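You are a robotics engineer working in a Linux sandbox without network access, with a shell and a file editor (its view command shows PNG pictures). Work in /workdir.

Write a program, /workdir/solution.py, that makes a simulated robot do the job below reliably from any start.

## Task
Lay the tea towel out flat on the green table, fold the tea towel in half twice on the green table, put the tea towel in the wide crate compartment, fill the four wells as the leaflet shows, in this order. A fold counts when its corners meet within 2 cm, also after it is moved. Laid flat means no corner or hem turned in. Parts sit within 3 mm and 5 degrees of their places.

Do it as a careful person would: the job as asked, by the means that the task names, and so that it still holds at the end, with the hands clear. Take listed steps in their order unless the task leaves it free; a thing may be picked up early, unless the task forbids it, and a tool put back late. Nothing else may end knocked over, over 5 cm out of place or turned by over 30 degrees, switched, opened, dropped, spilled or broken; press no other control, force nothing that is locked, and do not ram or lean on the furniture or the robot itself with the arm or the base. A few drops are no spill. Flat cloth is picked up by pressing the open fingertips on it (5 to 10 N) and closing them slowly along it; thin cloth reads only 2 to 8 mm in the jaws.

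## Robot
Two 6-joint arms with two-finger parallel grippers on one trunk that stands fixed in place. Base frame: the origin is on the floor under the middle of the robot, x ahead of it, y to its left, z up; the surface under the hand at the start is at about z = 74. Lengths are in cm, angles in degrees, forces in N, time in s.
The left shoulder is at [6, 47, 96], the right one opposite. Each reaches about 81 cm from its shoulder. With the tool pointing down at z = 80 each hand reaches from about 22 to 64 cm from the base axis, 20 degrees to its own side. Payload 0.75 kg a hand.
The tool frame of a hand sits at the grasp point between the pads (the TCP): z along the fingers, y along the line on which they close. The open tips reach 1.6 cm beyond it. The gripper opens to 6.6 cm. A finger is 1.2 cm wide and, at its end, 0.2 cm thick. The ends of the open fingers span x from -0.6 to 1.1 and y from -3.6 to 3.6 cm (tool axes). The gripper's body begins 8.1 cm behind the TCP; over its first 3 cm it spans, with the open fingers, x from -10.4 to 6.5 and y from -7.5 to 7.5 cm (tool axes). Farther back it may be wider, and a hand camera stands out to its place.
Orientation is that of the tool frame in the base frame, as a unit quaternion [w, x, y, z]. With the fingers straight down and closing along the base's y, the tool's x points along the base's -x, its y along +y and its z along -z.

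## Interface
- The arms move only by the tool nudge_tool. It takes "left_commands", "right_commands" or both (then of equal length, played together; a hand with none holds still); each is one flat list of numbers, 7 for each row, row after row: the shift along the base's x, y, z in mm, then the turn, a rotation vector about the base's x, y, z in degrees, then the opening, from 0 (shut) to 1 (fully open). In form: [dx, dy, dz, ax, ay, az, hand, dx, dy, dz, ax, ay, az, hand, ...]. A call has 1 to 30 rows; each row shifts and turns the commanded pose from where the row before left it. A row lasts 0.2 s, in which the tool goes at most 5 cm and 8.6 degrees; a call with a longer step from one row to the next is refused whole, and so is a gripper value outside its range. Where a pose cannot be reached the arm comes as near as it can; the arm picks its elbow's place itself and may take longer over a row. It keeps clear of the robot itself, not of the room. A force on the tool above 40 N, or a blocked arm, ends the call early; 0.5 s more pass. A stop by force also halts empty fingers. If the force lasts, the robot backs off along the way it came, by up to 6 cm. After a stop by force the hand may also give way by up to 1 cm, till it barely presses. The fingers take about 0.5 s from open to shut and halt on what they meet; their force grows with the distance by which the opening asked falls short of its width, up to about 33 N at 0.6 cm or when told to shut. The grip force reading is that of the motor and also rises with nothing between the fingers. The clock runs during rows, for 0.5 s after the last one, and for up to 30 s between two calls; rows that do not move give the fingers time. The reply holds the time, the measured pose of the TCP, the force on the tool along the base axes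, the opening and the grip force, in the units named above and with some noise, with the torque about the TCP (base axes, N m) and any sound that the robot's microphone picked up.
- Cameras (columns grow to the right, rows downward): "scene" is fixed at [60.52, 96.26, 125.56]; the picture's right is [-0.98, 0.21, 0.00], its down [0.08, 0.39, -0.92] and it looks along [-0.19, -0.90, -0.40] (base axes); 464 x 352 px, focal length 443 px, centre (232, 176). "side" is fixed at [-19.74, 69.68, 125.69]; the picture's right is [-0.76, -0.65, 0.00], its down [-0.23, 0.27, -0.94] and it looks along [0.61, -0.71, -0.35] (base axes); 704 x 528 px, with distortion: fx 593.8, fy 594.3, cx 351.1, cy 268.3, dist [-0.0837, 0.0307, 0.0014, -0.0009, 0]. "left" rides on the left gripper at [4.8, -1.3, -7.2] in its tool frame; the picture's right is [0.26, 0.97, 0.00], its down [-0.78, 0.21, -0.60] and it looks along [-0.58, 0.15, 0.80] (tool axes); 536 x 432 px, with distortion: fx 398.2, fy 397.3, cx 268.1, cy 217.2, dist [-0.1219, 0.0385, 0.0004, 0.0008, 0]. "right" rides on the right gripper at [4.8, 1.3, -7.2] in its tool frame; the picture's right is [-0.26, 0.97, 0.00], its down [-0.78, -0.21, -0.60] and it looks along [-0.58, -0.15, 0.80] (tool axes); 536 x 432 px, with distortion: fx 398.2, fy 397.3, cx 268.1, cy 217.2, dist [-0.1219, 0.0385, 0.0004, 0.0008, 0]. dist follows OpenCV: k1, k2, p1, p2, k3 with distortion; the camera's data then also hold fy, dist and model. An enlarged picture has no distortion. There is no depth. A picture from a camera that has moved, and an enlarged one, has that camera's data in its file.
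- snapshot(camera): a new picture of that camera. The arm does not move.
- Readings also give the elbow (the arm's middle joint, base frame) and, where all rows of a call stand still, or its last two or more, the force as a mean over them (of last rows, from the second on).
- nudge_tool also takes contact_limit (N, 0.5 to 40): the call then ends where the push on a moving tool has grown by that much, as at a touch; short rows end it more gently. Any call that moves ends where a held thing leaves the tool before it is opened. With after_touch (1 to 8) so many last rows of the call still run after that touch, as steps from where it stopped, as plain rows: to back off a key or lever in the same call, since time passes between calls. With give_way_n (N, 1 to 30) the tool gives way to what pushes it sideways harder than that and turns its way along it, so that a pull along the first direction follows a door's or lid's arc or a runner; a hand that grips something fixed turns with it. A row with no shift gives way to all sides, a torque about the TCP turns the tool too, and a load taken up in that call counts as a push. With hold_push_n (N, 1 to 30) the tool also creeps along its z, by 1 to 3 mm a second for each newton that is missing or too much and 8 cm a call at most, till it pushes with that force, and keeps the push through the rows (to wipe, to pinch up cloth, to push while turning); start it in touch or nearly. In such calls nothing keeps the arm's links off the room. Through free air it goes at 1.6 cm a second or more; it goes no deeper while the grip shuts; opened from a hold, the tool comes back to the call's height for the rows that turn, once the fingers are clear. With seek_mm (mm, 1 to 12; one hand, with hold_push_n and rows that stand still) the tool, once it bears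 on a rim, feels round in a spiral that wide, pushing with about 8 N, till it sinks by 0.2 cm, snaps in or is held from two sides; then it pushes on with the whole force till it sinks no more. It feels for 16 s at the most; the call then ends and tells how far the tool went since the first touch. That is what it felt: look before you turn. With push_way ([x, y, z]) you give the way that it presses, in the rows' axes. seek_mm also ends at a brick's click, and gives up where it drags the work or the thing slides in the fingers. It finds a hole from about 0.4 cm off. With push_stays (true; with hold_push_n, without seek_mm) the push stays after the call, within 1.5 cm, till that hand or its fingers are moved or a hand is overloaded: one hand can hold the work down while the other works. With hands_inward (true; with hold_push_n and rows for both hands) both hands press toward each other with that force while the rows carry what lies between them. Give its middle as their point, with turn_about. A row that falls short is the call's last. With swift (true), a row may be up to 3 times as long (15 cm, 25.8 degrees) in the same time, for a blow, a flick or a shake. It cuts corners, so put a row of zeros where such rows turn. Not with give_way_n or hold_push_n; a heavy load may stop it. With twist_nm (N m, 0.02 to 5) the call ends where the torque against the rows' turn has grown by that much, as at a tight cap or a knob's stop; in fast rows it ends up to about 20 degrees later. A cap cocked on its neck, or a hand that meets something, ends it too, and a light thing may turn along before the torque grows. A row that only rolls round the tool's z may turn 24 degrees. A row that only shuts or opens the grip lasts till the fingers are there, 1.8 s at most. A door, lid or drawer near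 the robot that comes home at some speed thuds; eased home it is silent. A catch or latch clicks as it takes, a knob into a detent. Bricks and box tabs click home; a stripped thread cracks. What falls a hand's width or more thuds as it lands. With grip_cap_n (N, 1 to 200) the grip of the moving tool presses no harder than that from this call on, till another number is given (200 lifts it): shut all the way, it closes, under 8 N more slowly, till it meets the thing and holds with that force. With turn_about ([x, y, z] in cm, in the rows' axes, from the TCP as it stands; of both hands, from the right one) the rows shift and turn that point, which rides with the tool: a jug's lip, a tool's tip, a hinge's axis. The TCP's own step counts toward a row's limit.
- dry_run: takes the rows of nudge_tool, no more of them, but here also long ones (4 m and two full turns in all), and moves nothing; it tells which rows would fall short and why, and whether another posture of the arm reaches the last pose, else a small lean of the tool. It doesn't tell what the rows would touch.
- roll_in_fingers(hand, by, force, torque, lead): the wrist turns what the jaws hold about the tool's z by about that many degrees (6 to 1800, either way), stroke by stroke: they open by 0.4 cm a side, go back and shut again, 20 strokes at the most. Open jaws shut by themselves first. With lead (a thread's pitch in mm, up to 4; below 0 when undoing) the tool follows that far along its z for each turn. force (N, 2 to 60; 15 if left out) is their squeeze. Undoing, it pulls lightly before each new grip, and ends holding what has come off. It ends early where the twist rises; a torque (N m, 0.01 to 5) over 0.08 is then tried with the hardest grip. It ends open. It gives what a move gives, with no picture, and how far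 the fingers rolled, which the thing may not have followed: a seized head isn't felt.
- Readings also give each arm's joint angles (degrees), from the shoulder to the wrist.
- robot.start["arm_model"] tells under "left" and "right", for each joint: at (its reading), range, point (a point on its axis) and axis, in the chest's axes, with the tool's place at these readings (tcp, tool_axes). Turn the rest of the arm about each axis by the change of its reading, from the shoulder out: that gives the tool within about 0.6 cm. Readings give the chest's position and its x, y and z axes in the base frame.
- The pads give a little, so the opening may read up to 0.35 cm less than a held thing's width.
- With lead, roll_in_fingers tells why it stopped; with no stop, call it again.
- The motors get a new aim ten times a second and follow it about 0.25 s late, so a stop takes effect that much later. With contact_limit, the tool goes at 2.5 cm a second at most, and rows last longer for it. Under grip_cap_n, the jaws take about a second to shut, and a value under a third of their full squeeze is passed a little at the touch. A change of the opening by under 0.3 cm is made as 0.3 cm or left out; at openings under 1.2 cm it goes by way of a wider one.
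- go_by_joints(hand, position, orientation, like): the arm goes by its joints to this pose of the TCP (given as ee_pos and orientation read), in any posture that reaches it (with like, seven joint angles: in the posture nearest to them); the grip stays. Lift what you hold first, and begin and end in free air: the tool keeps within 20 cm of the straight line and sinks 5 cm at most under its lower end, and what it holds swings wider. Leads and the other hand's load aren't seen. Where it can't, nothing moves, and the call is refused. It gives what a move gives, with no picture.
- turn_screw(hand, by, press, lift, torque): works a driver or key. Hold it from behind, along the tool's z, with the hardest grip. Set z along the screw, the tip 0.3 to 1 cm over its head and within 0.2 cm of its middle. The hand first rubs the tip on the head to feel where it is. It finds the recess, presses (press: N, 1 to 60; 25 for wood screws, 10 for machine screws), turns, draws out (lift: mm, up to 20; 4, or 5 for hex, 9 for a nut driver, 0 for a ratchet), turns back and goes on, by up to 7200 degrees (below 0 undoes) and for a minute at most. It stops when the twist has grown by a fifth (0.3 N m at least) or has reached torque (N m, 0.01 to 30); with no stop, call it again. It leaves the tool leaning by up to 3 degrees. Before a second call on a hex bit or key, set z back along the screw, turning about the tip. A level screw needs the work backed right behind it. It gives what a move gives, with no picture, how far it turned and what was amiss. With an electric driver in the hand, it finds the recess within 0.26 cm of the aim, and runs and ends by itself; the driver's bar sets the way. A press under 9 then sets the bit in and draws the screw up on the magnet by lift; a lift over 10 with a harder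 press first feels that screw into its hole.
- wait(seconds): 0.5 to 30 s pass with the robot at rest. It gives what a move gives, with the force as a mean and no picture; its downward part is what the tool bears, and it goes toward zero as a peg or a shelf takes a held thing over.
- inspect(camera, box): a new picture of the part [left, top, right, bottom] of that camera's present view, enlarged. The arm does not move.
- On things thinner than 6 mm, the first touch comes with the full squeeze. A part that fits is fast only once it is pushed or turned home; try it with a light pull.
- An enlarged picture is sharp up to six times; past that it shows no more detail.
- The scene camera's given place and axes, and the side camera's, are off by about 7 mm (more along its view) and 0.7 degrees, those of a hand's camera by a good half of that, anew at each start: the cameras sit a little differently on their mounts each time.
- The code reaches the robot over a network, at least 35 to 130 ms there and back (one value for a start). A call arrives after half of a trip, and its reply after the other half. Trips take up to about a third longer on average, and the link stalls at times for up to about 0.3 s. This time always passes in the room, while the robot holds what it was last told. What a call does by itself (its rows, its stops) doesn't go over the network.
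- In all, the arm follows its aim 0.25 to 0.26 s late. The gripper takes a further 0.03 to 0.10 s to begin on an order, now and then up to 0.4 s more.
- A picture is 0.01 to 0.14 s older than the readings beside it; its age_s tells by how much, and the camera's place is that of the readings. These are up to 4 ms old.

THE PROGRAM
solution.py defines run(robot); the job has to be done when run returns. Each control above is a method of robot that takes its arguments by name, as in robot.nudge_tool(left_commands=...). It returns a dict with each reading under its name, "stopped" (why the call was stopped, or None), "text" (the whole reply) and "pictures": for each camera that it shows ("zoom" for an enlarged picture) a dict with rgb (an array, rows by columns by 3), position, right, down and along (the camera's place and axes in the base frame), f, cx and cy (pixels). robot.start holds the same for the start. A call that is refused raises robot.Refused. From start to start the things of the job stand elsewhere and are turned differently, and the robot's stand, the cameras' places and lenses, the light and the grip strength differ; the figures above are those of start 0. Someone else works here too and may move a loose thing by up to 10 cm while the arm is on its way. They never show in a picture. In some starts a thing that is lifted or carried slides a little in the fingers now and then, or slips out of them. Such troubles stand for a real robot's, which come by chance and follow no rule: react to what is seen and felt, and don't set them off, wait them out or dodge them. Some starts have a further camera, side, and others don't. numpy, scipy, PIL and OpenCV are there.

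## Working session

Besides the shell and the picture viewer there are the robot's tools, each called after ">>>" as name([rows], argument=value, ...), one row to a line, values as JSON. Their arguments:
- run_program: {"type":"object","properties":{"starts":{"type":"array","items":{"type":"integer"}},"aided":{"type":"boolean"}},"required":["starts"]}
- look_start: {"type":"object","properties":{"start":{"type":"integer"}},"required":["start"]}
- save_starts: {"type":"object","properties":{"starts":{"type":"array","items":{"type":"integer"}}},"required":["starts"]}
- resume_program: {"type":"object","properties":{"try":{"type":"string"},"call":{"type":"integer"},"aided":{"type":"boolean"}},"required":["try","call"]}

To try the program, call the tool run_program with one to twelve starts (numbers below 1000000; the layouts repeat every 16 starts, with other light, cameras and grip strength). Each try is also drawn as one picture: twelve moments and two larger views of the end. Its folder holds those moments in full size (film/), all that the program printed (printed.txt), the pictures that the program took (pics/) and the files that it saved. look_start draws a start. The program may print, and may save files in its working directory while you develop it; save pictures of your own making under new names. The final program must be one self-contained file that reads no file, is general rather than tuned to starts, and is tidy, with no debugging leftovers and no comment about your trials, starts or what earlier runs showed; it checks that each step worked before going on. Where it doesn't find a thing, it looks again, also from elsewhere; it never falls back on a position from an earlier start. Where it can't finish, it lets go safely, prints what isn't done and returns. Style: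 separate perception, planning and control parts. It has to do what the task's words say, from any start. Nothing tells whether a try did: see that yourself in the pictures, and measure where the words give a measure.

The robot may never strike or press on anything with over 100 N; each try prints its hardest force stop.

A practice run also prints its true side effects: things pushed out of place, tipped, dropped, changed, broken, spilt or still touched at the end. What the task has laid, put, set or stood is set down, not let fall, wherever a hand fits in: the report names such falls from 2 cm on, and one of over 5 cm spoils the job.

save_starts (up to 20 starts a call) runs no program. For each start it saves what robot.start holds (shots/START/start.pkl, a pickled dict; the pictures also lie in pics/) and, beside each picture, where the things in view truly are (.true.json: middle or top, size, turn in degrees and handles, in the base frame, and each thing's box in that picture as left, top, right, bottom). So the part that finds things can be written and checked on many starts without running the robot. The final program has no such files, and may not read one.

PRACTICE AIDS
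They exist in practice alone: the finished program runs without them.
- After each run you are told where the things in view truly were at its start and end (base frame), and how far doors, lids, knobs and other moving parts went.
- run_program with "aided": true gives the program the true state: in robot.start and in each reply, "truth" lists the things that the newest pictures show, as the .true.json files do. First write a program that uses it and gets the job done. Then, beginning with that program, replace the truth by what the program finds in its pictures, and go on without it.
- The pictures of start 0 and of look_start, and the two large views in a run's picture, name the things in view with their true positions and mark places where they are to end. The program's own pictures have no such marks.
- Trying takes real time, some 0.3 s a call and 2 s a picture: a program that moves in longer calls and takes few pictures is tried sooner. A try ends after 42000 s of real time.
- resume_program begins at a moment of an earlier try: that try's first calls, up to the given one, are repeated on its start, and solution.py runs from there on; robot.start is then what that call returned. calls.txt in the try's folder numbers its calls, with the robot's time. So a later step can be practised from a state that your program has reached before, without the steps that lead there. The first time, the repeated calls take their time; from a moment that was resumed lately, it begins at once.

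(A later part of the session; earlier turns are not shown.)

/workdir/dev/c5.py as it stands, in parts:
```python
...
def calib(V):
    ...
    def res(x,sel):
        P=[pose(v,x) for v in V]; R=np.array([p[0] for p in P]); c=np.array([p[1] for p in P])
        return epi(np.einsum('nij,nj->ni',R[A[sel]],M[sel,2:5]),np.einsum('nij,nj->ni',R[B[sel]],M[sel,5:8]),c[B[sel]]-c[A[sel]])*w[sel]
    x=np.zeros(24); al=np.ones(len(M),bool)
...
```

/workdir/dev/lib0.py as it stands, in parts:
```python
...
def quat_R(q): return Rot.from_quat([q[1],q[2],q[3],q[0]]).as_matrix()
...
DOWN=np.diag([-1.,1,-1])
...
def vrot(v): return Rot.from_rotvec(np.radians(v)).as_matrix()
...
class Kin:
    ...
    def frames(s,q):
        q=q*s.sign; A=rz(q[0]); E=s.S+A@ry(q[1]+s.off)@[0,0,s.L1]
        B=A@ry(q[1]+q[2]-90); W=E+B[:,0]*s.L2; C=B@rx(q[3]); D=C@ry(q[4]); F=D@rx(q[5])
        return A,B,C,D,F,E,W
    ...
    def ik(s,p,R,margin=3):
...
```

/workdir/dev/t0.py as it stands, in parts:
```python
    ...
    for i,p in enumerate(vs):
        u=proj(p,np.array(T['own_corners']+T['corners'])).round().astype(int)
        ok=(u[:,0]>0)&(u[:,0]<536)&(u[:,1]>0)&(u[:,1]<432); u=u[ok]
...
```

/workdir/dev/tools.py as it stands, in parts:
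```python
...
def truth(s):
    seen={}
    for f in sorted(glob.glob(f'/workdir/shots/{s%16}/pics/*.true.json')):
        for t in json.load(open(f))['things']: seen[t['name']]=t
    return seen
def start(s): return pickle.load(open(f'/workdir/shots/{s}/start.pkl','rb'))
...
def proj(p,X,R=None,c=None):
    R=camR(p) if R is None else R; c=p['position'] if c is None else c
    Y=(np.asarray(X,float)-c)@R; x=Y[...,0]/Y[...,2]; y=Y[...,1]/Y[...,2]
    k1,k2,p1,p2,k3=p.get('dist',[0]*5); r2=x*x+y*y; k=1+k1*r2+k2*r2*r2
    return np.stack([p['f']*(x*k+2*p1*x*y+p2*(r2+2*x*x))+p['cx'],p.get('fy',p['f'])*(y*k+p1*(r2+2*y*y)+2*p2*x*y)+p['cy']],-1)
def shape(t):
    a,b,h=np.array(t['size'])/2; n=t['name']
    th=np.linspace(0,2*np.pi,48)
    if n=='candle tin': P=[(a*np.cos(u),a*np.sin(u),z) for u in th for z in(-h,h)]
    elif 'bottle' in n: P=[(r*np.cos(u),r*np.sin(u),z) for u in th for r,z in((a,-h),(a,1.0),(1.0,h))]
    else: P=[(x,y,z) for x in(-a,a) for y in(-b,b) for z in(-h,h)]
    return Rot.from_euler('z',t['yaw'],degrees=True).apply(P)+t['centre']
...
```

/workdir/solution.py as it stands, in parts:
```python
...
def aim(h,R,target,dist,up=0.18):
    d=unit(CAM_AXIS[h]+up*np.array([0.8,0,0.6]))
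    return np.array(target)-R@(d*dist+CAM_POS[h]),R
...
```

```bash
cd /workdir/dev; cat > c6.py <<'EOF'
from c2 import *
KIN={h:Kin(h,start(0)) for h in('left','right')}
def grav(k,q):
    A,B,Cc,Dd,F,E,W=k.frames(q)
    ms=[((k.S+E)/2+0*E,.8),((E+W)/2,.75),(W+F[:,0]*8-F[:,2]*-1.5,.7)]
    ax=[(k.S,A[:,2],0),(k.S,A[:,1],0),(E,B[:,1],1),(W,B[:,0],2),(W,Cc[:,1],2),(W,F[:,0],2)]
    return np.array([sum(np.cross(c-o,[0,0,-m*9.81])@a/100 for c,m in ms[i:]) for o,a,i in ax])*k.sign
for s in(0,11,3):
  L=pickle.load(open(f'/workdir/runs/004_start{s}/log.pkl','rb'))
  for h in KIN:
    k=KIN[h]; E=[];Dd=[];G=[]; q0=None; Q=[]
    for n,kw,r,c in L:
        if n not in('nudge_tool','start'): continue
        q=np.array(r[h+'_joint angles'])[[0,1,3,4,5,6]]
        if q0 is not None: E.append(q-k.ik(*c[h],-9)); Dd.append(q-q0); G.append(grav(k,q)); Q.append(q)
        q0=q
    E,Dd,G,Q=map(np.array,(E,Dd,G,Q)); out=[]
    for j in range(6):
        m=abs(Dd[:,j])>3; A=np.c_[np.ones(m.sum()),np.sign(Dd[m,j]),(G[m,j]-G[:,j].mean())*(j not in(0,5))]; x=np.linalg.lstsq(A,E[m,j],rcond=None)[0]
        out.append('%5.2f %5.2f %5.2f (%.2f)'%(*x,(A@x-E[m,j]).std()))
    print(s,h[0],' | '.join(out))
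    if s==0: print(np.c_[E,Dd.round()][:10])
EOF
python3 c6.py
```

```text
0 l -0.49 -0.21  0.00 (0.21) |  0.95 -0.38  0.34 (0.57) | -1.18 -0.16  4.30 (0.87) |  1.13 -0.22 -0.47 (0.27) |  1.28 -0.16 -3.76 (0.75) | -0.50 -0.57  0.00 (0.56)
[[ -0.08   1.17  -1.2    0.5    0.33  -0.18  -7.   -12.     6.     0.     4.   -27.  ]
 [ -0.38   0.11  -1.13   1.13   1.61  -0.6  -10.     7.    11.    24.   -32.   -58.  ]
 [ -0.36  -0.7    0.96   0.53  -0.16  -0.67   6.     9.   -12.   -32.    15.    80.  ]
 [ -0.14   1.11  -1.28   1.08   1.86   0.42 -16.     4.   -17.    32.    16.   -90.  ]
 [ -0.19   1.34  -1.23   1.35   1.21  -1.1   -4.   -10.    21.   -20.   -12.    28.  ]
 [ -0.97   1.11  -1.07   0.75   1.21  -0.49  14.   -10.     9.    17.   -12.    -4.  ]
 [ -0.2    0.73  -1.09   1.26   2.08   0.   -28.    13.   -22.    -5.    23.   -21.  ]
 [ -0.58   0.29  -1.14   0.73   1.82   0.09  19.     3.     8.    10.   -18.   -10.  ]
 [ -0.23   0.63  -0.71   1.17   1.17  -0.6   -5.     3.   -17.   -19.    25.    37.  ]
 [ -0.71   1.65  -1.61   0.66   2.34  -0.26  10.    -4.    24.    18.   -37.   -30.  ]]
0 r -0.27 -0.21  0.00 (0.40) |  0.39 -0.30  0.01 (0.51) | -0.56 -0.45 -0.34 (0.58) |  0.73 -0.39 -0.66 (0.40) |  1.06 -0.23 -0.39 (0.85) | -0.21 -0.24  0.00 (0.63)
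[[  -0.51    0.62   -1.55    2.03    1.06   -1.9   -40.    -46.     53.     -7.    -45.    -37.  ]
 [  -0.41   -0.41    0.72    0.12   -0.29   -0.01    0.     64.    -64.     15.     62.     31.  ]
 [  -0.6     0.88   -0.48    0.64    0.18   -0.08    9.     -3.      7.    -12.      0.    -23.  ]
 [  -0.17    0.44   -0.89   -0.18    0.55   -0.25    7.    -33.     24.      5.    -16.     37.  ]
 [  -0.21    0.61   -0.75    0.78    2.14    0.19  -17.     16.     -4.     14.     -8.   -117.  ]
 [   0.74    1.55   -1.86   -0.15    2.28    0.9   -63.    -22.     16.     -0.      7.    -59.  ]
 [  -0.31   -0.58    0.51    0.28    0.13   -0.48   69.     36.    -29.    -18.      9.    151.  ]
 [   0.26    0.74   -0.91   -0.38    0.44   -0.     24.    -23.      6.     -2.     -2.     47.  ]
 [   0.11   -0.02    0.03    0.21    0.3     0.48   -7.     10.    -16.     16.      3.    -48.  ]
 [  -0.16    0.44   -1.9     1.34    1.05   -0.08   -9.      5.      2.    -29.     10.    -54.  ]]
11 l -0.65 -0.23  0.00 (0.21) |  0.50 -0.43  0.34 (0.46) | -0.95 -0.14  0.53 (0.51) |  1.21 -0.15 -0.39 (0.23) |  1.56 -0.16 -0.24 (0.60) | -0.54 -0.30  0.00 (0.60)
11 r -0.32 -0.23  0.00 (0.41) |  0.27 -0.34 -0.03 (0.51) | -0.43 -0.67  0.02 (0.55) |  0.66 -0.34  0.01 (0.58) |  0.93 -0.40 -0.94 (0.88) | -0.41 -0.24  0.00 (0.71)
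3 l -0.50 -0.44  0.00 (0.34) |  0.36 -0.32  0.28 (0.38) | -0.44 -0.18  1.65 (0.35) |  0.99 -0.47 -2.25 (0.45) |  1.00 -0.17 -1.57 (0.61) | -0.53 -0.43  0.00 (0.63)
3 r -0.26 -0.30  0.00 (0.49) |  0.06 -0.35  0.07 (0.62) | -0.62 -0.32 -1.48 (0.64) |  0.80  0.07 -0.50 (0.60) |  0.77 -0.01  1.85 (0.71) | -0.40 -0.24  0.00 (0.73)
```

```bash
cd /workdir/dev; cat > c7.py <<'EOF'
from c2 import *
KIN={h:Kin(h,start(0)) for h in('left','right')}
def grav(k,q):
    A,B,Cc,Dd,F,E,W=k.frames(q)
    ms=[((k.S+E)/2+0*E,.8),((E+W)/2,.75),(W+F[:,0]*8-F[:,2]*-1.5,.7)]
    ax=[(k.S,A[:,2],0),(k.S,A[:,1],0),(E,B[:,1],1),(W,B[:,0],2),(W,Cc[:,1],2),(W,F[:,0],2)]
    return np.array([sum(np.cross(c-o,[0,0,-m*9.81])@a/100 for c,m in ms[i:]) for o,a,i in ax])*k.sign
for s in(0,11,3):
  L=pickle.load(open(f'/workdir/runs/004_start{s}/log.pkl','rb'))
  for h in KIN:
    k=KIN[h]; R0=quat_R(L[0][2][h+'_orientation'])
    def fit(o,show=False):
        E=[];Dd=[];G=[]; q0=None
        for n,kw,r,c in L:
            if n not in('nudge_tool','start'): continue
            q=np.array(r[h+'_joint angles'])[[0,1,3,4,5,6]]
            if q0 is not None: E.append(q-k.ik(c[h][0]+o[:3],c[h][1]@R0.T@vrot(o[3:])@DOWN,-9)); Dd.append(q-q0); G.append(grav(k,q))
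            q0=q
        E,Dd,G=map(np.array,(E,Dd,G)); out=[]; rr=[]
        for j in range(6):
            m=abs(Dd[:,j])>3; A=np.c_[np.sign(Dd[m,j]),(G[m,j])*(j not in(0,5))]; x=np.linalg.lstsq(A,E[m,j],rcond=None)[0]; rr+=list(A@x-E[m,j])
            out.append('%5.2f %5.2f (%.2f)'%(*x,(A@x-E[m,j]).std()))
        if show: print(s,h[0],o,' | '.join(out))
        if show and s==0 and h=='right': print(np.c_[E,Dd.round()][:12])
        return np.r_[rr,o[3:]*1]
    fit(least_squares(fit,np.zeros(6),diff_step=1e-3).x,True)
EOF
python3 c7.py
```

```text
0 l [ 0.06 -0.12  0.94 -0.14  0.   -0.2 ] -0.23  0.00 (0.17) | -0.63  0.20 (0.17) | -0.43  0.12 (0.28) | -0.09  1.37 (0.13) | -0.10  0.37 (0.23) | -0.29  0.00 (0.15)
0 r [ 0.06  0.06  0.81  0.04 -0.01  0.2 ] -0.28  0.00 (0.17) | -0.50  0.17 (0.21) | -0.49  0.17 (0.28) | -0.10  1.12 (0.11) | -0.14  0.85 (0.18) | -0.35  0.00 (0.13)
[[   0.34    1.23   -0.67    0.1     0.73    0.23  -40.    -46.     53.     -7.    -45.    -37.  ]
 [  -0.39    0.5     1.12   -0.07   -0.33   -0.26    0.     64.    -64.     15.     62.     31.  ]
 [  -0.4     1.7     0.17    0.12   -0.17   -0.      9.     -3.      7.    -12.      0.    -23.  ]
 [  -0.34    1.11    0.01   -0.01    0.23   -0.48    7.    -33.     24.      5.    -16.     37.  ]
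 [   0.31    0.53    0.7    -0.32    0.26    0.43  -17.     16.     -4.     14.     -8.   -117.  ]
 [   0.73    0.94    0.09   -0.39   -0.25    0.51  -63.    -22.     16.     -0.      7.    -59.  ]
 [  -0.21    0.47    0.82   -0.04   -0.02   -0.41   69.     36.    -29.    -18.      9.    151.  ]
 [  -0.13    1.23    0.11    0.22    0.01   -0.22   24.    -23.      6.     -2.     -2.     47.  ]
 [   0.32    0.38    1.02   -0.28    0.08    0.27   -7.     10.    -16.     16.      3.    -48.  ]
 [   0.32    0.48   -0.1     0.43   -0.18    0.53   -9.      5.      2.    -29.     10.    -54.  ]
 [   0.29    1.7     0.28   -0.16    0.07   -0.25   -6.     -0.      0.     25.      2.     54.  ]
 [   0.52    0.58   -0.11   -0.43    0.16    0.56  -73.    -34.     49.     16.    -30.   -140.  ]]
11 l [ 0.05 -0.08  1.04 -0.05 -0.15 -0.28] -0.23  0.00 (0.10) | -0.56  0.18 (0.12) | -0.47  0.16 (0.15) | -0.22  0.66 (0.10) | -0.05  1.19 (0.22) | -0.36  0.00 (0.19)
11 r [ 0.09  0.06  0.78  0.1  -0.    0.32] -0.29  0.00 (0.12) | -0.55  0.17 (0.19) | -0.64  0.18 (0.24) | -0.08  1.63 (0.12) | -0.21  1.27 (0.15) | -0.38  0.00 (0.20)
3 l [ 0.15 -0.1   0.84 -0.22 -0.24 -0.14] -0.34  0.00 (0.13) | -0.48  0.18 (0.20) | -0.39  0.21 (0.18) | -0.18  1.36 (0.16) | -0.05  0.79 (0.11) | -0.45  0.00 (0.16)
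3 r [ 0.08  0.19  1.    0.24 -0.09  0.34] -0.35  0.00 (0.20) | -0.38  0.18 (0.19) | -0.39  0.18 (0.19) | -0.19  0.68 (0.10) | -0.15  0.58 (0.27) | -0.43  0.00 (0.23)
```

```bash
cd /workdir/dev; cat > c8.py <<'EOF'
from c2 import *
KIN={h:Kin(h,start(0)) for h in('left','right')}
def parts(k,q,F_,T_):
    A,B,Cc,Dd,F,E,W=k.frames(q); pt=W+F[:,0]*k.L3
    ax=[(k.S,A[:,2],0),(k.S,A[:,1],0),(E,B[:,1],1),(W,B[:,0],2),(W,Cc[:,1],2),(W,F[:,0],2)]
    up=np.array([0,0,-1.])
    J=np.array([(np.cross(pt-o,F_)/100+T_)@a for o,a,i in ax])*k.sign
    # gravity moments: upper arm, forearm, hand along, hand across
    vs=[(E-k.S,1),(W-E,2),(F[:,0]*10,6),(F[:,2]*10,6)]
    G=np.array([[np.cross(v,up)@a/100*(j<=n and j>0) for v,n in vs] for j,(o,a,i) in enumerate(ax)])*k.sign[:,None]
    return J,G
data=[]
for s in(0,11,3):
  L=pickle.load(open(f'/workdir/runs/004_start{s}/log.pkl','rb'))
  for h in KIN:
    k=KIN[h]; R0=quat_R(L[0][2][h+'_orientation']); rows=[]
    for n,kw,r,c in L:
        if n not in('nudge_tool','start'): continue
        q=np.array(r[h+'_joint angles'])[[0,1,3,4,5,6]]
        rows.append((q,(np.array(r[h+'_ee_pos']),R0) if c is None else c[h],*parts(k,q,np.array(r[h+'_force']),np.array(r[h+'_wrist_torque']))))
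    data.append((k,R0,rows))
def res(v,show=False):
    out=[]
    for i,(k,R0,rows) in enumerate(data):
        o=v[10+6*i:16+6*i]
        for q,c,J,G in rows:
            e=q-k.ik(c[0]+o[:3],c[1]@R0.T@vrot(o[3:])@DOWN,-9)
            out.append(e-v[:6]*(J+G@v[6:10]))
    return np.array(out) if show else np.ravel(out)
o=least_squares(res,np.r_[[.2]*6,[10]*4,np.zeros(36)]); v=o.x
np.set_printoptions(precision=3)
print(v[:6],v[6:10]); print(v[10:].reshape(-1,6)); print(res(v,True).std(0))
EOF
python3 c8.py
```

```text
[ 0.301  0.095  0.166 -0.219 -0.113  3.854] [-12.179  16.328 -43.04    0.018]
[[ 0.228 -0.237  0.737 -0.13   0.189 -0.209]
 [ 0.226  0.089  0.811  0.029  0.     0.212]
 [ 0.135 -0.161  0.949 -0.094  0.02  -0.226]
 [ 0.185  0.06   0.815  0.052  0.001  0.294]
 [ 0.242 -0.142  0.75  -0.18  -0.058 -0.11 ]
 [ 0.187  0.264  0.957  0.213  0.007  0.395]]
[0.259 0.476 0.27  0.172 0.243 0.203]
```

```bash
cd /workdir/dev; cat >> c8.py <<'EOF'
for i,(k,R0,rows) in enumerate(data):
    o=v[10+6*i:16+6*i]
    E=np.array([q-k.ik(c[0]+o[:3],c[1]@R0.T@vrot(o[3:])@DOWN,-9) for q,c,J,G in rows]); J=np.array([r[2] for r in rows]); G=np.array([r[3] for r in rows]); Q=np.array([r[0] for r in rows])
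    if i==3:
        np.set_printoptions(precision=2); print(np.c_[E,J,np.diff(Q,axis=0,prepend=Q[:1]).round()][:14])
    out=[]
    for j in range(6):
        A=np.c_[J[:,j],G[:,j]@[4,11,6,1],np.ones(len(J))]; x=np.linalg.lstsq(A,E[:,j],rcond=None)[0]; out.append('%5.2f %5.2f %5.2f (%.2f)'%(*x,(A@x-E[:,j]).std()))
    print(' | '.join(out))
EOF
python3 c8.py | tail -20
```

```text
 0.27  0.00 -0.05 (0.21) | -0.02 -0.73  3.19 (0.49) |  0.16 -0.87  3.69 (0.31) | -0.13  1.02 -0.01 (0.17) | -0.02  2.36 -0.22 (0.24) |  3.78  0.80 -0.01 (0.15)
 0.19  0.00  0.02 (0.25) | -0.15  0.18 -0.11 (0.49) |  0.21 -0.86  3.66 (0.30) |  0.03  1.49 -0.01 (0.13) | -0.07  1.60 -0.06 (0.21) |  3.62  1.30  0.00 (0.16)
 0.17  0.00 -0.06 (0.23) |  0.05 -0.21  1.17 (0.49) |  0.23 -0.59  2.73 (0.18) | -0.04  0.78 -0.03 (0.20) | -0.10  1.21 -0.08 (0.19) |  3.58 -2.05  0.02 (0.26)
[[   0.13    0.59    0.83   -0.03   -0.18    0.12   -0.3    -0.28   -0.05   -0.15    0.17    0.07    0.      0.      0.      0.      0.      0.  ]
 [   0.14    0.55   -0.1     0.31    0.84   -0.04    0.29   -0.32   -2.03    0.08   -1.05    0.03  -40.    -46.     53.     -7.    -46.    -37.  ]
 [  -0.35   -0.08    2.08   -0.18   -0.92   -0.45    0.24    0.78    3.06   -0.21    1.77   -0.1     1.     64.    -64.     14.     61.     31.  ]
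 [   0.22    0.98   -0.01   -0.44    0.25    0.44   -0.06   -0.31   -2.51    0.28   -1.29    0.09  -26.    -40.     57.      2.    -40.   -102.  ]
 [  -0.23   -0.07    1.7    -0.07   -0.48   -0.41    0.1     0.73    2.74   -0.2     1.41   -0.09   23.     19.    -43.     -1.     31.     97.  ]
 [  -0.09    0.35    1.09   -0.17    0.27   -0.28    0.87    1.01    3.13   -0.14    1.95   -0.09   23.      5.    -13.      7.     -2.     14.  ]
 [  -0.46    1.01    0.1     0.41    0.08   -0.46    0.14   -0.     -2.28   -0.29   -1.38   -0.11   11.    -16.     35.    -30.     -9.     16.  ]
 [   0.41    0.56    0.37   -0.22    0.03    0.39    0.53   -0.51   -1.81    0.06   -0.81    0.03  -19.     -0.     10.      2.    -17.    -16.  ]
 [   0.36    0.14    1.43   -0.15   -0.33    0.39    0.1     0.56    2.81    0.04    1.48    0.07  -10.      5.    -15.     12.     10.    -30.  ]
 [  -0.29    0.16    1.32    0.03   -0.07    0.04   -0.24    0.68    2.78   -0.22    1.63    0.1    16.     11.     -8.      3.     -1.    -45.  ]
 [   0.31    0.8     0.05   -0.61   -0.2     0.29   -0.23   -0.01   -2.06    0.21   -1.35    0.1   -83.    -26.     19.     11.     10.    -96.  ]
 [  -0.35    0.04    1.6     0.17   -0.56   -0.65   -0.45    0.75    2.72   -0.12    1.29   -0.11   69.     36.    -28.    -18.      9.    150.  ]
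 [  -0.18    1.35    0.03    0.12    0.08   -0.17    0.51   -0.03   -2.41    0.14   -1.65   -0.13   24.    -22.      5.     -2.     -2.     47.  ]
 [   0.43    0.35    1.13   -0.39    0.07    0.66    0.06    1.13    3.17   -0.38    1.69    0.12   -6.      9.    -16.     16.      3.    -48.  ]]
 0.12  0.00 -0.00 (0.27) | -0.24 -0.31  1.58 (0.41) |  0.27 -0.55  2.54 (0.24) | -0.10  1.52 -0.06 (0.16) | -0.12  1.90 -0.12 (0.18) |  3.91 -2.29  0.00 (0.19)
 0.50  0.00  0.05 (0.23) | -0.11  0.31 -0.66 (0.45) |  0.18  0.74 -1.67 (0.18) | -0.27  1.42 -0.06 (0.19) | -0.03  0.88 -0.03 (0.15) |  4.50 -1.85  0.01 (0.18)
 0.55  0.00 -0.01 (0.29) | -0.39  0.39 -0.83 (0.32) |  0.18 -0.54  2.55 (0.24) |  0.29  1.39 -0.05 (0.14) | -0.02  1.48 -0.10 (0.28) |  3.89  0.54  0.00 (0.24)
```

```bash
mkdir -p /workdir/src && cd /workdir/src && cat > a_base.py <<'EOF'
"""Flatten and fold a tea towel, lay it in the gift crate and fill the crate's four wells.

Lengths are in cm and angles in degrees, in the robot's base frame.  The file has five
parts: geometry, perception, planning, control, and the steps of the job.
"""
import itertools
import math
from collections import namedtuple
from functools import cached_property

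import cv2
import numpy as np
from scipy import ndimage
from scipy.optimize import least_squares
from scipy.spatial.transform import Rotation

HANDS = ("left", "right")
TABLE_Z = 74.0
JAW_SPAN = 6.6
TIP_REACH = 1.6


class Failure(Exception):
    """A step cannot be done."""


# ======================================================================================
# Geometry
# ======================================================================================

Pose = namedtuple("Pose", "p R")
UP = np.array([0.0, 0.0, 1.0])
TOOL_DOWN = np.diag([-1.0, 1.0, -1.0])


def unit(v):
    v = np.asarray(v, float)
    return v / (np.linalg.norm(v, axis=-1, keepdims=True) + 1e-12)


def norm(v):
    return np.linalg.norm(v, axis=-1)


def rot(axis, angle):
    """The turn about axis 0, 1 or 2."""
    c, s = math.cos(math.radians(angle)), math.sin(math.radians(angle))
    i, j = (axis + 1) % 3, (axis + 2) % 3
    R = np.eye(3)
    R[i, i], R[i, j], R[j, i], R[j, j] = c, -s, s, c
    return R


def turn_matrix(vector):
    return cv2.Rodrigues(np.radians(np.asarray(vector, float)))[0]


def turn_vector(R):
    return np.degrees(Rotation.from_matrix(R).as_rotvec())


def tool_axes(yaw=0.0, pitch=0.0, roll=0.0):
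    """Fingers down and the camera facing along yaw; pitch leans the fingers that way."""
    return rot(2, yaw) @ rot(1, -pitch) @ rot(0, roll) @ TOOL_DOWN


def heading(v):
    return math.degrees(math.atan2(v[1], v[0]))


def along(angle):
    return np.array([math.cos(math.radians(angle)), math.sin(math.radians(angle))])


def across(v):
    return np.stack([-v[..., 1], v[..., 0]], -1)


def wrap(angle, period=360.0):
    return (angle + period / 2) % period - period / 2


def at_height(xy, z):
    xy = np.asarray(xy, float)[..., :2]
    return np.concatenate([xy, np.broadcast_to(z, xy.shape[:-1])[..., None]], -1)


def blend(a, b, share):
    return Pose(a.p + (b.p - a.p) * share, turn_matrix(turn_vector(b.R @ a.R.T) * share) @ a.R)


def raised(pose, height):
    return Pose(pose.p + UP * height, pose.R)


class Arm:
    """One arm's kinematics, and how its true posture differs from the motors' readings."""

    JOINTS = [0, 1, 3, 4, 5, 6]
    FLANGE_TO_TOOL = np.array([[0.0, 0.0, 1.0], [0.0, 1.0, 0.0], [-1.0, 0.0, 0.0]])
    UPPER, ELBOW_CRANK, FOREARM, HAND = 30.594, 11.31, 30.0, 19.97
    FRICTION = np.array([0.27, 0.50, 0.46, 0.12, 0.10, 0.36])
    SOFTNESS = np.array([0.0, 0.18, 0.17, 1.1, 0.9, 0.0])
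    # Joint offsets, the camera's turn and shift on its mount, and three joints' scale errors.
    ERROR_SPREAD = np.array([1.0, 1.0, 1.0, 2.5, 2.5, 2.5] + [0.35] * 3 + [0.3] * 3 + [0.25] * 3)

    def __init__(self, hand, start):
        model = start["arm_model"][hand]
        self.hand = hand
        self.shoulder = np.add(model["point"][1], np.round(start["chest position"], 1))
        self.sign = np.array([-1.0, 1, 1, -1, 1, -1]) if hand == "left" else np.ones(6)
        self.low, self.high = np.array(model["range"], float)[self.JOINTS].T
        self.errors = np.zeros(len(self.ERROR_SPREAD))

    def links(self, q):
        """The axes of waist, forearm, wrist and flange, and the places of elbow and wrist."""
        q = q * self.sign
        waist = rot(2, q[0])
        elbow = self.shoulder + waist @ rot(1, q[1] + self.ELBOW_CRANK)[:, 2] * self.UPPER
        forearm = waist @ rot(1, q[1] + q[2] - 90)
        wrist = forearm @ rot(0, q[3])
        flange = wrist @ rot(1, q[4]) @ rot(0, q[5])
        return waist, forearm, wrist, flange, elbow, elbow + forearm[:, 0] * self.FOREARM

    def forward(self, q):
        flange, _, wrist = self.links(q)[3:]
        return Pose(wrist + flange[:, 0] * self.HAND, flange @ self.FLANGE_TO_TOOL)

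    def inverse(self, pose, margin=0.0):
        """The elbow-up joint angles for a pose, or None if they lack this much room."""
        w = pose.p - pose.R[:, 2] * self.HAND - self.shoulder
        d = norm(w)
        if not 12.0 < d < self.UPPER + self.FOREARM - 0.02:
            return None
        lift = math.acos((self.UPPER ** 2 + d * d - self.FOREARM ** 2) / (2 * self.UPPER * d))
        bend = math.acos((self.UPPER ** 2 + self.FOREARM ** 2 - d * d) / (2 * self.UPPER * self.FOREARM))
        q1 = heading(w)
        q2 = math.degrees(math.atan2(math.hypot(w[0], w[1]), w[2]) - lift) - self.ELBOW_CRANK
        q3 = 180 - math.degrees(bend) + self.ELBOW_CRANK
        N = (rot(2, q1) @ rot(1, q2 + q3 - 90)).T @ pose.R @ self.FLANGE_TO_TOOL.T
        wrist = np.degrees([math.atan2(N[1, 0], -N[2, 0]), math.acos(np.clip(N[0, 0], -1, 1)),
                            math.atan2(N[0, 1], N[0, 2])])
        q = np.r_[q1, q2, q3, wrist] * self.sign
        return q if self.room(q) >= margin else None

    def room(self, q):
        """How far the joints are from their ends, a straight elbow and a straight wrist."""
        return min((q - self.low).min(), (self.high - q).min(),
                   (q[2] - self.ELBOW_CRANK - 12) / 2, q[4] - 8)

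    def offset(self, q, errors=None):
        """True joint angles less their readings."""
        errors = self.errors if errors is None else errors
        scale = np.zeros(6)
        scale[[1, 2, 4]] = errors[12:15] * np.radians(q[[1, 2, 4]] - [20, 80, 80])
        return errors[:6] + scale

    def sag(self, q):
        """How far the arm's own weight bends each joint from its aim."""
        waist, forearm, wrist, flange, elbow, centre = self.links(q)
        masses = [((self.shoulder + elbow) / 2, 0.8), ((elbow + centre) / 2, 0.75),
                  (centre + flange[:, 0] * 8 + flange[:, 2] * 1.5, 0.7)]
        axes = [(self.shoulder, waist[:, 1], 0), (elbow, waist[:, 1], 1),
                (centre, forearm[:, 0], 2), (centre, wrist[:, 1], 2)]
        moments = [sum(kg * 0.0981 * ((c[0] - o[0]) * a[1] - (c[1] - o[1]) * a[0]) for c, kg in masses[i:])
                   for o, a, i in axes]
        return np.r_[0.0, moments, 0.0] * self.sign * self.SOFTNESS
EOF
cat > g_rig.py <<'EOF'


# ======================================================================================
# Control
# ======================================================================================

class Rig:
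    """Moves the hands to true poses, making up for joint errors, sag and friction."""

    ROW_TIME = 0.2

    def __init__(self, robot):
        self.robot = robot
        self.reading = robot.start
        self.arms = {h: Arm(h, robot.start) for h in HANDS}
        self.width = {h: JAW_SPAN for h in HANDS}
        self.goal, self.aim, self.drag, self.pivot, self.unsure = {}, {}, {}, {}, {}
        for hand in HANDS:
            self.drag[hand] = np.zeros(6)
            self.resync(hand)

    # ---- readings

    def read_joints(self, hand):
        return np.array(self.reading[hand + "_joint angles"], float)[Arm.JOINTS]

    def joints(self, hand):
        q = self.read_joints(hand)
        return q + self.arms[hand].offset(q)

    def pose(self, hand):
        return self.arms[hand].forward(self.joints(hand))

    def opening(self, hand):
        return self.reading[hand + "_opening"]

    def force(self, hand):
        return np.array(self.reading[hand + "_force"], float)

    def look(self, hand):
        picture = self.robot.snapshot(camera=hand)["pictures"][hand]
        return View(picture, self.arms[hand], self.read_joints(hand), self.opening(hand))

    # ---- moving

    def aim_for(self, hand, q):
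        """The pose to ask for so that the joints come to rest at the true angles q."""
        arm = self.arms[hand]
        return arm.forward(q - arm.offset(q) - arm.sag(q) + self.drag[hand] * arm.FRICTION)

    def resync(self, hand):
        """Take the motors' aim anew from where the hand rests."""
        self.goal[hand] = self.pivot[hand] = self.joints(hand)
        self.aim[hand] = self.aim_for(hand, self.goal[hand])
        self.unsure[hand] = False

    def target(self, hand):
        """The true pose that the hand was last sent to."""
        return self.arms[hand].forward(self.goal[hand])

    def next_row(self, hand, q, width):
        """The row that takes the hand on to the joint angles q."""
        moved = q - self.pivot[hand]
        self.drag[hand] = np.where(abs(moved) > 0.2, np.sign(moved), self.drag[hand])
        self.pivot[hand] = np.where(moved * self.drag[hand] > 0, q, self.pivot[hand])
        before, after = self.aim[hand], self.aim_for(hand, q)
        self.goal[hand], self.aim[hand], self.width[hand] = q, after, width
        return [*(after.p - before.p) * 10, *turn_vector(after.R @ before.R.T), min(1.0, width / JAW_SPAN)]

    def play(self, tracks, widths=None, **options):
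        """Run rows of joint angles (and jaw widths) per hand; False if the call was cut short."""
        count = max(len(track) for track in tracks.values())
        for first in range(0, count, 30):
            commands = {}
            for hand, track in tracks.items():
                jaws = (widths or {}).get(hand, [self.width[hand]])
                rows = [self.next_row(hand, track[min(i, len(track) - 1)], jaws[min(i, len(jaws) - 1)])
                        for i in range(first, min(first + 30, count))]
                commands[hand + "_commands"] = [float(x) for row in rows for x in row]
            self.reading = self.robot.nudge_tool(**commands, **options)
            if self.reading["stopped"] or "out of reach" in self.reading["text"]:
                for hand in tracks:
                    self.resync(hand)
                    self.unsure[hand] = True
                return False
        return True

    def track(self, hand, poses, counts, by_joints=False):
        """Joint angles row by row, from the hand's goal through the poses."""
        arm, track = self.arms[hand], []
        q, pose = self.goal[hand], self.target(hand)
        for goal, count in zip(poses, counts):
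            end = arm.inverse(goal, -6)
            for share in np.arange(1, count + 1) / count:
                if by_joints and end is not None:
                    track.append(q + (end - q) * share)
                else:
                    track.append(arm.inverse(blend(pose, goal, share), -6))
            if any(step is None for step in track):
                raise Failure(f"the {hand} hand cannot reach {np.round(goal.p)}")
            q, pose = end, goal
        return track

    def move(self, paths, speed=15.0, widths=None, by_joints=False, rest=0, **options):
        """Move the hands together through their poses (one or a list per hand), at speed cm/s."""
        paths = {h: [p] if isinstance(p, Pose) else list(p) for h, p in paths.items()}
        step = min(speed * self.ROW_TIME, 3.8)
        counts = np.ones(max(map(len, paths.values())), int)
        while True:
            tracks = {h: self.track(h, poses, counts, by_joints) for h, poses in paths.items()}
            excess = np.zeros(len(counts))
            for hand, track in tracks.items():
                joints = [self.goal[hand]] + track
                poses = [self.arms[hand].forward(q) for q in joints]
                for leg, a, b, dq in zip(np.repeat(range(len(counts)), counts), poses, poses[1:], np.diff(joints, axis=0)):
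                    excess[leg] = max(excess[leg], norm(b.p - a.p) / step, abs(dq).max() / 12,
                                      norm(turn_vector(b.R @ a.R.T)) / min(7.0, 2 + 2 * step))
            if excess.max() <= 1:
                break
            counts = np.maximum(counts, np.ceil(counts * excess)).astype(int)
        tracks = {h: track + track[-1:] * rest for h, track in tracks.items()}
        return self.play(tracks, {h: [w] for h, w in (widths or {}).items()}, **options)

    def settle(self, hands, tolerance=0.15, tries=3):
        """Correct what the hands, in free air, are still off their goals."""
        for _ in range(tries):
            goals = {h: self.goal[h] for h in hands if norm(self.pose(h).p - self.target(h).p) > tolerance}
            if not goals:
                return
            for hand in goals:
                self.resync(hand)
            self.play({h: [q, q] for h, q in goals.items()})

    def jaws(self, widths, seconds=0.6, **options):
        """Open or shut the jaws evenly, with the hands at rest."""
        count = max(1, round(seconds / self.ROW_TIME))
        ramps = {h: np.linspace(self.width[h], w, count + 1)[1:] for h, w in widths.items()}
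        return self.play({h: [self.goal[h]] * (count + 1) for h in widths}, ramps, **options)
EOF
cat > b_view.py <<'EOF'


# ======================================================================================
# Perception: pictures and self-calibration
# ======================================================================================

def sample(image, uv):
    """Bilinear values of a float image at the pixels uv."""
    return ndimage.map_coordinates(image, [uv[..., 1], uv[..., 0]], order=1, mode="nearest")


def disc(radius):
    return cv2.getStructuringElement(cv2.MORPH_ELLIPSE, (2 * radius + 1, 2 * radius + 1))


def grown(mask, radius):
    return cv2.dilate(mask.astype(np.uint8), disc(radius)) > 0


def shrunk(mask, radius):
    return cv2.erode(mask.astype(np.uint8), disc(radius)) > 0


class View:
    """A hand camera's picture; its place follows the arm's latest calibration."""

    def __init__(self, picture, arm, q, opening):
        self.arm, self.q, self.opening = arm, q, opening
        self.rgb = np.ascontiguousarray(picture["rgb"], np.uint8)
        self.size = np.array(self.rgb.shape[1::-1])
        self.focal = np.array([picture["f"], picture.get("fy", picture["f"])])
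        self.centre = np.array([picture["cx"], picture["cy"]])
        self.dist = np.array(picture.get("dist", np.zeros(5)), float)
        tool = arm.forward(q)
        axes = Rotation.from_matrix(np.array([picture[k] for k in ("right", "down", "along")]).T).as_matrix()
        self.mount = Pose(tool.R.T @ (picture["position"] - tool.p), tool.R.T @ axes)
        self.cached = (None, None)

    def camera_with(self, errors):
        tool = self.arm.forward(self.q + self.arm.offset(self.q, errors))
        return Pose(tool.p + tool.R @ (self.mount.p + errors[9:12]), tool.R @ turn_matrix(errors[6:9]) @ self.mount.R)

    @property
    def camera(self):
        if self.cached[0] is not self.arm.errors:
            self.cached = (self.arm.errors, self.camera_with(self.arm.errors))
        return self.cached[1]

    def project(self, points, camera=None):
        """Pixels of points; those far outside the view land far outside the picture."""
        camera = camera or self.camera
        local = (points - camera.p) @ camera.R
        xy = np.clip(local[..., :2] / np.maximum(local[..., 2:], 1e-3), -3, 3)
        x, y = xy[..., 0], xy[..., 1]
        k1, k2, p1, p2, _ = self.dist
        r2 = x * x + y * y
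        radial = 1 + k1 * r2 + k2 * r2 * r2
        bent = np.stack([x * radial + 2 * p1 * x * y + p2 * (r2 + 2 * x * x),
                         y * radial + 2 * p2 * x * y + p1 * (r2 + 2 * y * y)], -1)
        return bent * self.focal + self.centre

    def local_rays(self, uv):
        K = np.array([[self.focal[0], 0, self.centre[0]], [0, self.focal[1], self.centre[1]], [0, 0, 1]])
        xy = cv2.undistortPoints(np.asarray(uv, float).reshape(-1, 1, 2), K, self.dist).reshape(-1, 2)
        return unit(at_height(xy, 1.0))

    def on_plane(self, uv, z):
        """Where the pixels' lines of sight meet the level z."""
        rays = self.local_rays(uv) @ self.camera.R.T
        return self.camera.p + rays * ((z - self.camera.p[2]) / np.minimum(rays[:, 2], -1e-3))[:, None]

    def inside(self, uv, border=2):
        return ((uv >= border) & (uv <= self.size - 1 - border)).all(-1)

    @cached_property
    def smooth(self):
        return cv2.GaussianBlur(self.rgb.astype(np.float32), (0, 0), 0.8)

    @cached_property
    def fingers(self):
        """The pixels that the hand's own fingers hide."""
        dark = shrunk(self.smooth.max(2) < 70, 2)
        labels = cv2.connectedComponents(dark.astype(np.uint8))[1]
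        keep = [k for k in np.unique(np.r_[labels[-1], labels[150:, 0], labels[150:, -1]]) if k]
        return grown(np.isin(labels, keep), 7)

    @cached_property
    def features(self):
        """Lines of sight, descriptors and weights of the picture's keypoints."""
        sift = cv2.SIFT_create(900, contrastThreshold=0.012, enable_precise_upscale=True)
        points, descriptors = sift.detectAndCompute(cv2.cvtColor(self.rgb, cv2.COLOR_RGB2GRAY),
                                                    (~self.fingers).astype(np.uint8))
        if len(points) < 2:
            return None
        return (self.local_rays([k.pt for k in points]), np.sqrt(descriptors / descriptors.sum(1, keepdims=True)),
                1 / np.hypot(1, np.array([k.size for k in points]) / 6))


class Matches:
    """Keypoints seen in two pictures each: their lines of sight have to meet."""

    def __init__(self, views):
        self.views = [v for v in views if v.features]
        rows = []
        for (a, first), (b, second) in itertools.combinations(enumerate(self.views), 2):
            likeness = first.features[1] @ second.features[1].T
            best = likeness.argmax(1)
            gaps = np.sqrt(np.maximum(2 - 2 * np.partition(likeness, -2, axis=1)[:, -2:], 1e-9))
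            i = np.flatnonzero((likeness.argmax(0)[best] == np.arange(len(best))) & (gaps[:, 1] < 0.75 * gaps[:, 0]))
            if len(i) >= 8:
                weight = np.minimum(first.features[2][i], second.features[2][best[i]]) * min(1.0, (60 / len(i)) ** 0.5)
                rows.append(np.c_[np.tile([a, b], (len(i), 1)), first.features[0][i], second.features[0][best[i]], weight])
        table = np.vstack(rows) if rows else np.zeros((0, 9))
        self.first, self.second = table[:, :2].T.astype(int)
        self.rays, self.weight = (table[:, 2:5], table[:, 5:8]), table[:, 8]

    def misses(self, cameras):
        """By how many pixels each pair of lines of sight misses."""
        p, R = (np.array(part) for part in zip(*(cameras[v] for v in self.views)))
        a = np.einsum("nij,nj->ni", R[self.first], self.rays[0])
        b = np.einsum("nij,nj->ni", R[self.second], self.rays[1])
        base = p[self.second] - p[self.first]
        spread = np.sqrt((np.cross(a, base) ** 2).sum(1) + (np.cross(b, base) ** 2).sum(1) + 1e-9)
        return (np.cross(a, b) * base).sum(1) / spread * 400


def robust_step(residuals, x, scale, spread, mean=0.0):
    """One Gauss-Newton step on residuals(x) -> (misses, weights), with a prior on x."""
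    r, weight = residuals(x)
    J = np.array([(residuals(x + 1e-3 * e)[0] - r) / 1e-3 for e in np.eye(len(x))]).T
    W = (weight / scale / (1 + (r / scale) ** 2)) ** 2
    information = J.T @ (J * W[:, None]) + np.diag(1 / spread ** 2)
    return x - np.linalg.solve(information, J.T @ (W * r) + (x - mean) / spread ** 2), information


def calibrate_by_features(arms, matches):
    """Set the arms' errors so that the matches fit; returns the share that does."""
    def residuals(x):
        errors = dict(zip(HANDS, np.split(x, 2)))
        return matches.misses({v: v.camera_with(errors[v.arm.hand]) for v in matches.views}), matches.weight / 2

    x = np.concatenate([arms[h].errors for h in HANDS])
    for scale in np.repeat([20, 8, 3, 1.2, 0.6], 3):
        x = robust_step(residuals, x, scale, np.tile(Arm.ERROR_SPREAD, 2))[0]
    for hand, errors in zip(HANDS, np.split(x, 2)):
        arms[hand].errors = errors
    return np.mean(abs(residuals(x)[0]) < 1.2)
EOF
cat > f_plan.py <<'EOF'


# ======================================================================================
# Planning
# ======================================================================================

CAMERA_PLACE = {"left": np.array([4.8, -1.3, -7.2]), "right": np.array([4.8, 1.3, -7.2])}
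# The line of sight through the middle of the gap that the open fingers leave.
CAMERA_SIGHT = {"left": unit([-0.46, 0.15, 0.89]), "right": unit([-0.46, -0.15, 0.89])}


def viewing_pose(hand, target, distance, R):
    return Pose(np.asarray(target, float) - R @ (CAMERA_SIGHT[hand] * distance + CAMERA_PLACE[hand]), R)


# Looks over the whole table from varied postures: x and y looked at, distance, yaw, pitch, roll.
SURVEY = {
    "left": [(42, 32, 46, 0, -18, 0), (62, 34, 48, 20, 0, 0), (58, 14, 46, -20, 8, -14), (38, 14, 36, -50, -22, 6),
             (46, -2, 42, -25, -6, -16), (48, 0, 32, -60, 8, 0), (44, -36, 60, -80, 26, 8), (62, -26, 56, -50, 30, -10),
             (46, -4, 44, -95, -4, 18), (48, 24, 30, -100, 0, 10)],
    "right": [(46, -42, 44, 0, -10, 0), (66, -42, 44, 0, 26, 0), (46, -44, 40, -40, -4, -14), (44, -46, 36, 50, -14, 10),
              (44, -34, 30, 80, -6, -14), (48, -6, 44, 25, 0, 16), (48, -6, 42, 70, 0, -6), (62, -32, 46, 10, 16, 14),
              (46, -8, 32, 45, 10, 0), (44, -40, 28, 10, 0, -14)],
}


def survey_poses():
    return [{h: viewing_pose(h, (x, y, TABLE_Z + 2), distance, tool_axes(*angles))
             for h, (x, y, distance, *angles) in zip(HANDS, looks)} for looks in zip(*(SURVEY[h] for h in HANDS))]
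EOF
cat > ../dev/build.sh <<'EOF'
#!/bin/bash
# usage: build.sh [extra files]; concatenates the parts into solution.py
cd /workdir; cat src/[a-y]_*.py > dev/core.py; cat dev/core.py "$@" > solution.py; python3 -m py_compile solution.py
EOF
chmod +x ../dev/build.sh; ../dev/build.sh; cd ../dev; python3 -c "
from core import *
from tools import start
np.set_printoptions(precision=0,suppress=True,linewidth=200)
A={h:Arm(h,start(0)) for h in HANDS}
for P in survey_poses():
    print(*[f'{P[h].p} {A[h].inverse(P[h],4)}' for h in HANDS],round(norm(P['left'].p-P['right'].p)))
"
```

```text
[ 37.  26. 113.] [ 29.  15.  59.  10. 121.  33.] [ 37. -37. 110.] [ 17.  -1.  85.   3. 106.  17.] 63
[ 48.  23. 111.] None [ 39. -37.  98.] [ 23. -15. 127. -14.  45.  31.] 62
[ 40.  24. 107.] [29.  2. 87. 13. 81.  7.] [ 44. -28. 103.] [ 27.  24.  63.  -2. 107.  66.] 52
[ 32.  11. 102.] [ 56.  35.  48.  -4. 119.   3.] [ 41. -50. 103.] [ -2.   9.  86.  -5. 101. -51.] 62
[ 37.   6. 107.] [ 46.  38.  32.  18. 109.  28.] [ 35. -39.  95.] [ 23. -12. 127. -15.  57. -51.] 47
[39.  9. 95.] [ 49.  24.  77.   2.  71. -12.] [ 36. -16. 108.] [39. 11. 74. 15. 91. 15.] 28
[ 24.   0. 106.] [71.  9. 83. -5. 61. -6.] [ 36. -17. 105.] [ 48.  11.  78.  -6.  89. -22.] 21
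[ 37.   4. 103.] [50. 14. 83. 12. 53. -7.] [ 38. -39. 104.] [  5. -15. 113.  17.  68. -11.] 43
[ 33.  10. 105.] [ 62.  13.  77. -17.  84. -33.] [ 34. -15.  95.] [ 49.  10. 100.  -1.  61.   4.] 27
[43. 34. 94.] [ 20.   4. 108.  -2.  58. -79.] [ 35. -35.  92.] [ 31.   1. 117. -14.  67.  28.] 69
```

```bash
cd /workdir && python3 - <<'EOF'
import re
s=open('src/f_plan.py').read()
a=s.index('SURVEY = {'); b=s.index('def survey_poses')
s=s[:a]+'''SURVEY = {
    "left": [(42, 32, 46, 0, -18, 0), (62, 34, 46, 15, 4, 0), (58, 14, 46, -20, 8, -14), (48, 26, 30, -95, 0, 10),
             (38, 14, 36, -50, -22, 6), (46, -2, 40, -25, -2, -16), (48, 0, 32, -60, 8, 0), (46, -4, 44, -95, -4, 18),
             (44, -36, 60, -75, 26, 8), (62, -26, 56, -50, 30, -10)],
    "right": [(48, -6, 44, 25, 0, 16), (46, -8, 32, 45, 10, 0), (48, -8, 42, 75, 0, -6), (44, -34, 30, 80, -6, -14),
              (44, -46, 36, 50, -14, 10), (46, -44, 44, 0, -10, 0), (46, -48, 40, -40, -4, -14), (44, -46, 28, 10, 0, -14),
              (66, -42, 44, 0, 26, 0), (62, -34, 46, 10, 16, 14)],
}


'''+s[b:]
open('src/f_plan.py','w').write(s)
EOF
dev/build.sh; cd dev; python3 -c "
from core import *
from tools import start
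np.set_printoptions(precision=0,suppress=True,linewidth=200)
A={h:Arm(h,start(0)) for h in HANDS}
for P in survey_poses():
    print(*[f'{P[h].p} {A[h].inverse(P[h],4)}' for h in HANDS],round(norm(P['left'].p-P['right'].p)))
"
cat > devkit.py <<'EOF'


# ---- development only
import pickle, time, os, sys, traceback
np.set_printoptions(precision=2, suppress=True, linewidth=200)
class Tap:
    def __init__(s, robot):
        s.robot = robot; s.start = robot.start; s.Refused = robot.Refused; s.log = [('start', {}, robot.start)]
        s.truth = {t['name']: t for t in robot.start.get('truth', [])}; s.out = open('dev.txt', 'w'); s.t = robot.start.get('t', 0); s.n = 0
    def say(s, *a):
        print('[%d %.0fs]' % (s.n, s.t), *a, file=s.out, flush=True)
    def __getattr__(s, name):
        def call(**kw):
            r = getattr(s.robot, name)(**kw); s.n += 1
            s.log.append((name, kw, r)); s.t = r.get('t', s.t)
            for t in r.get('truth', []): s.truth[t['name']] = t
            odd = [k + ': ' + str(r[k]) for k in r if not k.startswith(('left_', 'right_', 'chest', 'left joints', 'right joints')) and k not in ('t', 'text', 'pictures', 'truth', 'taken') and r[k] is not None]
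            if odd and name != 'inspect': s.say('NOTE', name, odd)
            return r
        return call
    def save(s):
        pickle.dump(s.log, open('log.pkl', 'wb'))
def report(g, tag=''):
    for h in HANDS:
        a, b = g.pose(h), g.target(h)
        g.robot.say(tag, h[0], a.p, 'err', a.p - b.p, turn_vector(a.R @ b.R.T).round(1), 'F', g.force(h), 'op', g.opening(h), g.reading[h + '_finger_force'])
def run(robot):
    tap = Tap(robot)
    try:
        main(tap)
    except Exception:
        print(traceback.format_exc()[-600:]); tap.say(traceback.format_exc())
    tap.save()
EOF
cat > e3.py <<'EOF'
def best_pinch(g,h,xy,yaw):
    arm=g.arms[h]
    az=heading(np.array(xy)-arm.shoulder[:2])
    for pitch in range(0,46,3):
        R=tool_axes(yaw if pitch<1 else az+np.clip(wrap(yaw-az),-35,35),pitch)
        P=Pose(at_height(xy,TABLE_Z)-R@[1.1 if pitch else 0.25,0,TIP_REACH],R)
        if arm.inverse(P,4) is not None and arm.inverse(raised(P,5),3) is not None: return P
def main(robot):
    g=Rig(robot); views=[]
    for P in survey_poses():
        g.move(P,speed=19,by_joints=True,rest=1); report(g)
        views+=[g.look(h) for h in HANDS]
    t=time.process_time(); m=Matches(views); ok=calibrate_by_features(g.arms,m)
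    robot.say('calib',len(m.weight),ok,time.process_time()-t,*[g.arms[h].errors for h in HANDS])
    pickle.dump({h:g.arms[h].errors for h in HANDS},open('cal.pkl','wb'))
    for h in HANDS: g.resync(h)
    T=robot.truth['tea towel']; C=np.array(T['own_corners'])[:,:2]; mid=np.array(T['centre'][:2])
    pts={'left':C[2]+unit(mid-C[2])*3,'right':C[3]+unit(mid-C[3])*3}
    P={h:best_pinch(g,h,pts[h],0) for h in HANDS}
    robot.say(P)
    if any(p is None for p in P.values()): return
    g.move({h:raised(P[h],12) for h in HANDS},by_joints=True,widths={h:4 for h in HANDS}); report(g,'above')
    g.move({h:raised(P[h],3) for h in HANDS},speed=10); report(g,'near'); g.settle(HANDS); report(g,'settled')
    [g.look(h) for h in HANDS]
    for dz in(.6,.3,0,-.3,-.6):
        g.move({h:raised(P[h],dz) for h in HANDS},speed=5,rest=2); report(g,'dz %.1f'%dz)
    g.jaws({h:0 for h in HANDS},2); report(g,'shut'); [g.look(h) for h in HANDS]
    g.move({h:raised(P[h],5) for h in HANDS},speed=8); report(g,'up'); robot.snapshot(camera='side')
    s={'left':1,'right':-1}
    g.move({h:Pose(np.array([48,s[h]*13,100.]),tool_axes(-s[h]*25,45)) for h in HANDS}); report(g,'up'); robot.snapshot(camera='side'); robot.snapshot(camera='scene');robot.say(robot.truth['tea towel'])
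    g.move({h:Pose(np.array([56,s[h]*13,122.]),tool_axes(-s[h]*25,85)) for h in HANDS},rest=5); report(g,'up'); robot.snapshot(camera='side'); robot.snapshot(camera='scene');robot.say(robot.truth['tea towel'])
    g.move({h:[Pose(np.array([52,s[h]*13,108.]),tool_axes(-s[h]*25,65)),Pose(np.array([38,s[h]*13,92.]),tool_axes(-s[h]*25,30)),Pose(np.array([27,s[h]*13,78.]),tool_axes(-s[h]*25,0))] for h in HANDS}); report(g,'laid')
    g.jaws({h:6.6 for h in HANDS})
    g.move({h:Pose(np.array([30,s[h]*16,110.]),tool_axes(-s[h]*25,-5)) for h in HANDS});[g.look(h) for h in HANDS]; robot.say(robot.truth['tea towel'])
EOF
./build.sh dev/devkit.py dev/e3.py
```

```text
[ 37.  26. 113.] [ 29.  15.  59.  10. 121.  33.] [ 36. -16. 108.] [39. 11. 74. 15. 91. 15.] 43
[ 46.  24. 108.] [31. 19. 60. -3. 98. 46.] [ 34. -15.  95.] [ 49.  10. 100.  -1.  61.   4.] 43
[ 40.  24. 107.] [29.  2. 87. 13. 81.  7.] [ 37. -20. 105.] [ 44.   8.  83.  -5.  87. -31.] 43
[42. 35. 94.] [ 19.   2. 111.  -3.  57. -75.] [ 35. -39.  95.] [ 23. -12. 127. -15.  57. -51.] 75
[ 32.  11. 102.] [ 56.  35.  48.  -4. 119.   3.] [ 41. -50. 103.] [ -2.   9.  86.  -5. 101. -51.] 62
[ 36.   6. 105.] [47. 28. 55. 16. 93. 24.] [ 37. -39. 110.] [ 14.  -2.  86.   2. 106.  14.] 45
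[39.  9. 95.] [ 49.  24.  77.   2.  71. -12.] [ 44. -32. 103.] [ 23.  21.  69.  -3. 105.  62.] 42
[ 33.  10. 105.] [ 62.  13.  77. -17.  84. -33.] [ 35. -41.  92.] [ 22.  -3. 123. -15.  64.  19.] 53
[ 20.  -1. 106.] [ 77.  12.  80. -10.  63.   6.] [ 39. -37.  98.] [ 23. -15. 127. -14.  45.  31.] 41
[ 37.   4. 103.] [50. 14. 83. 12. 53. -7.] [ 38. -41. 104.] [  1. -15. 113.  17.  70. -16.] 45
```

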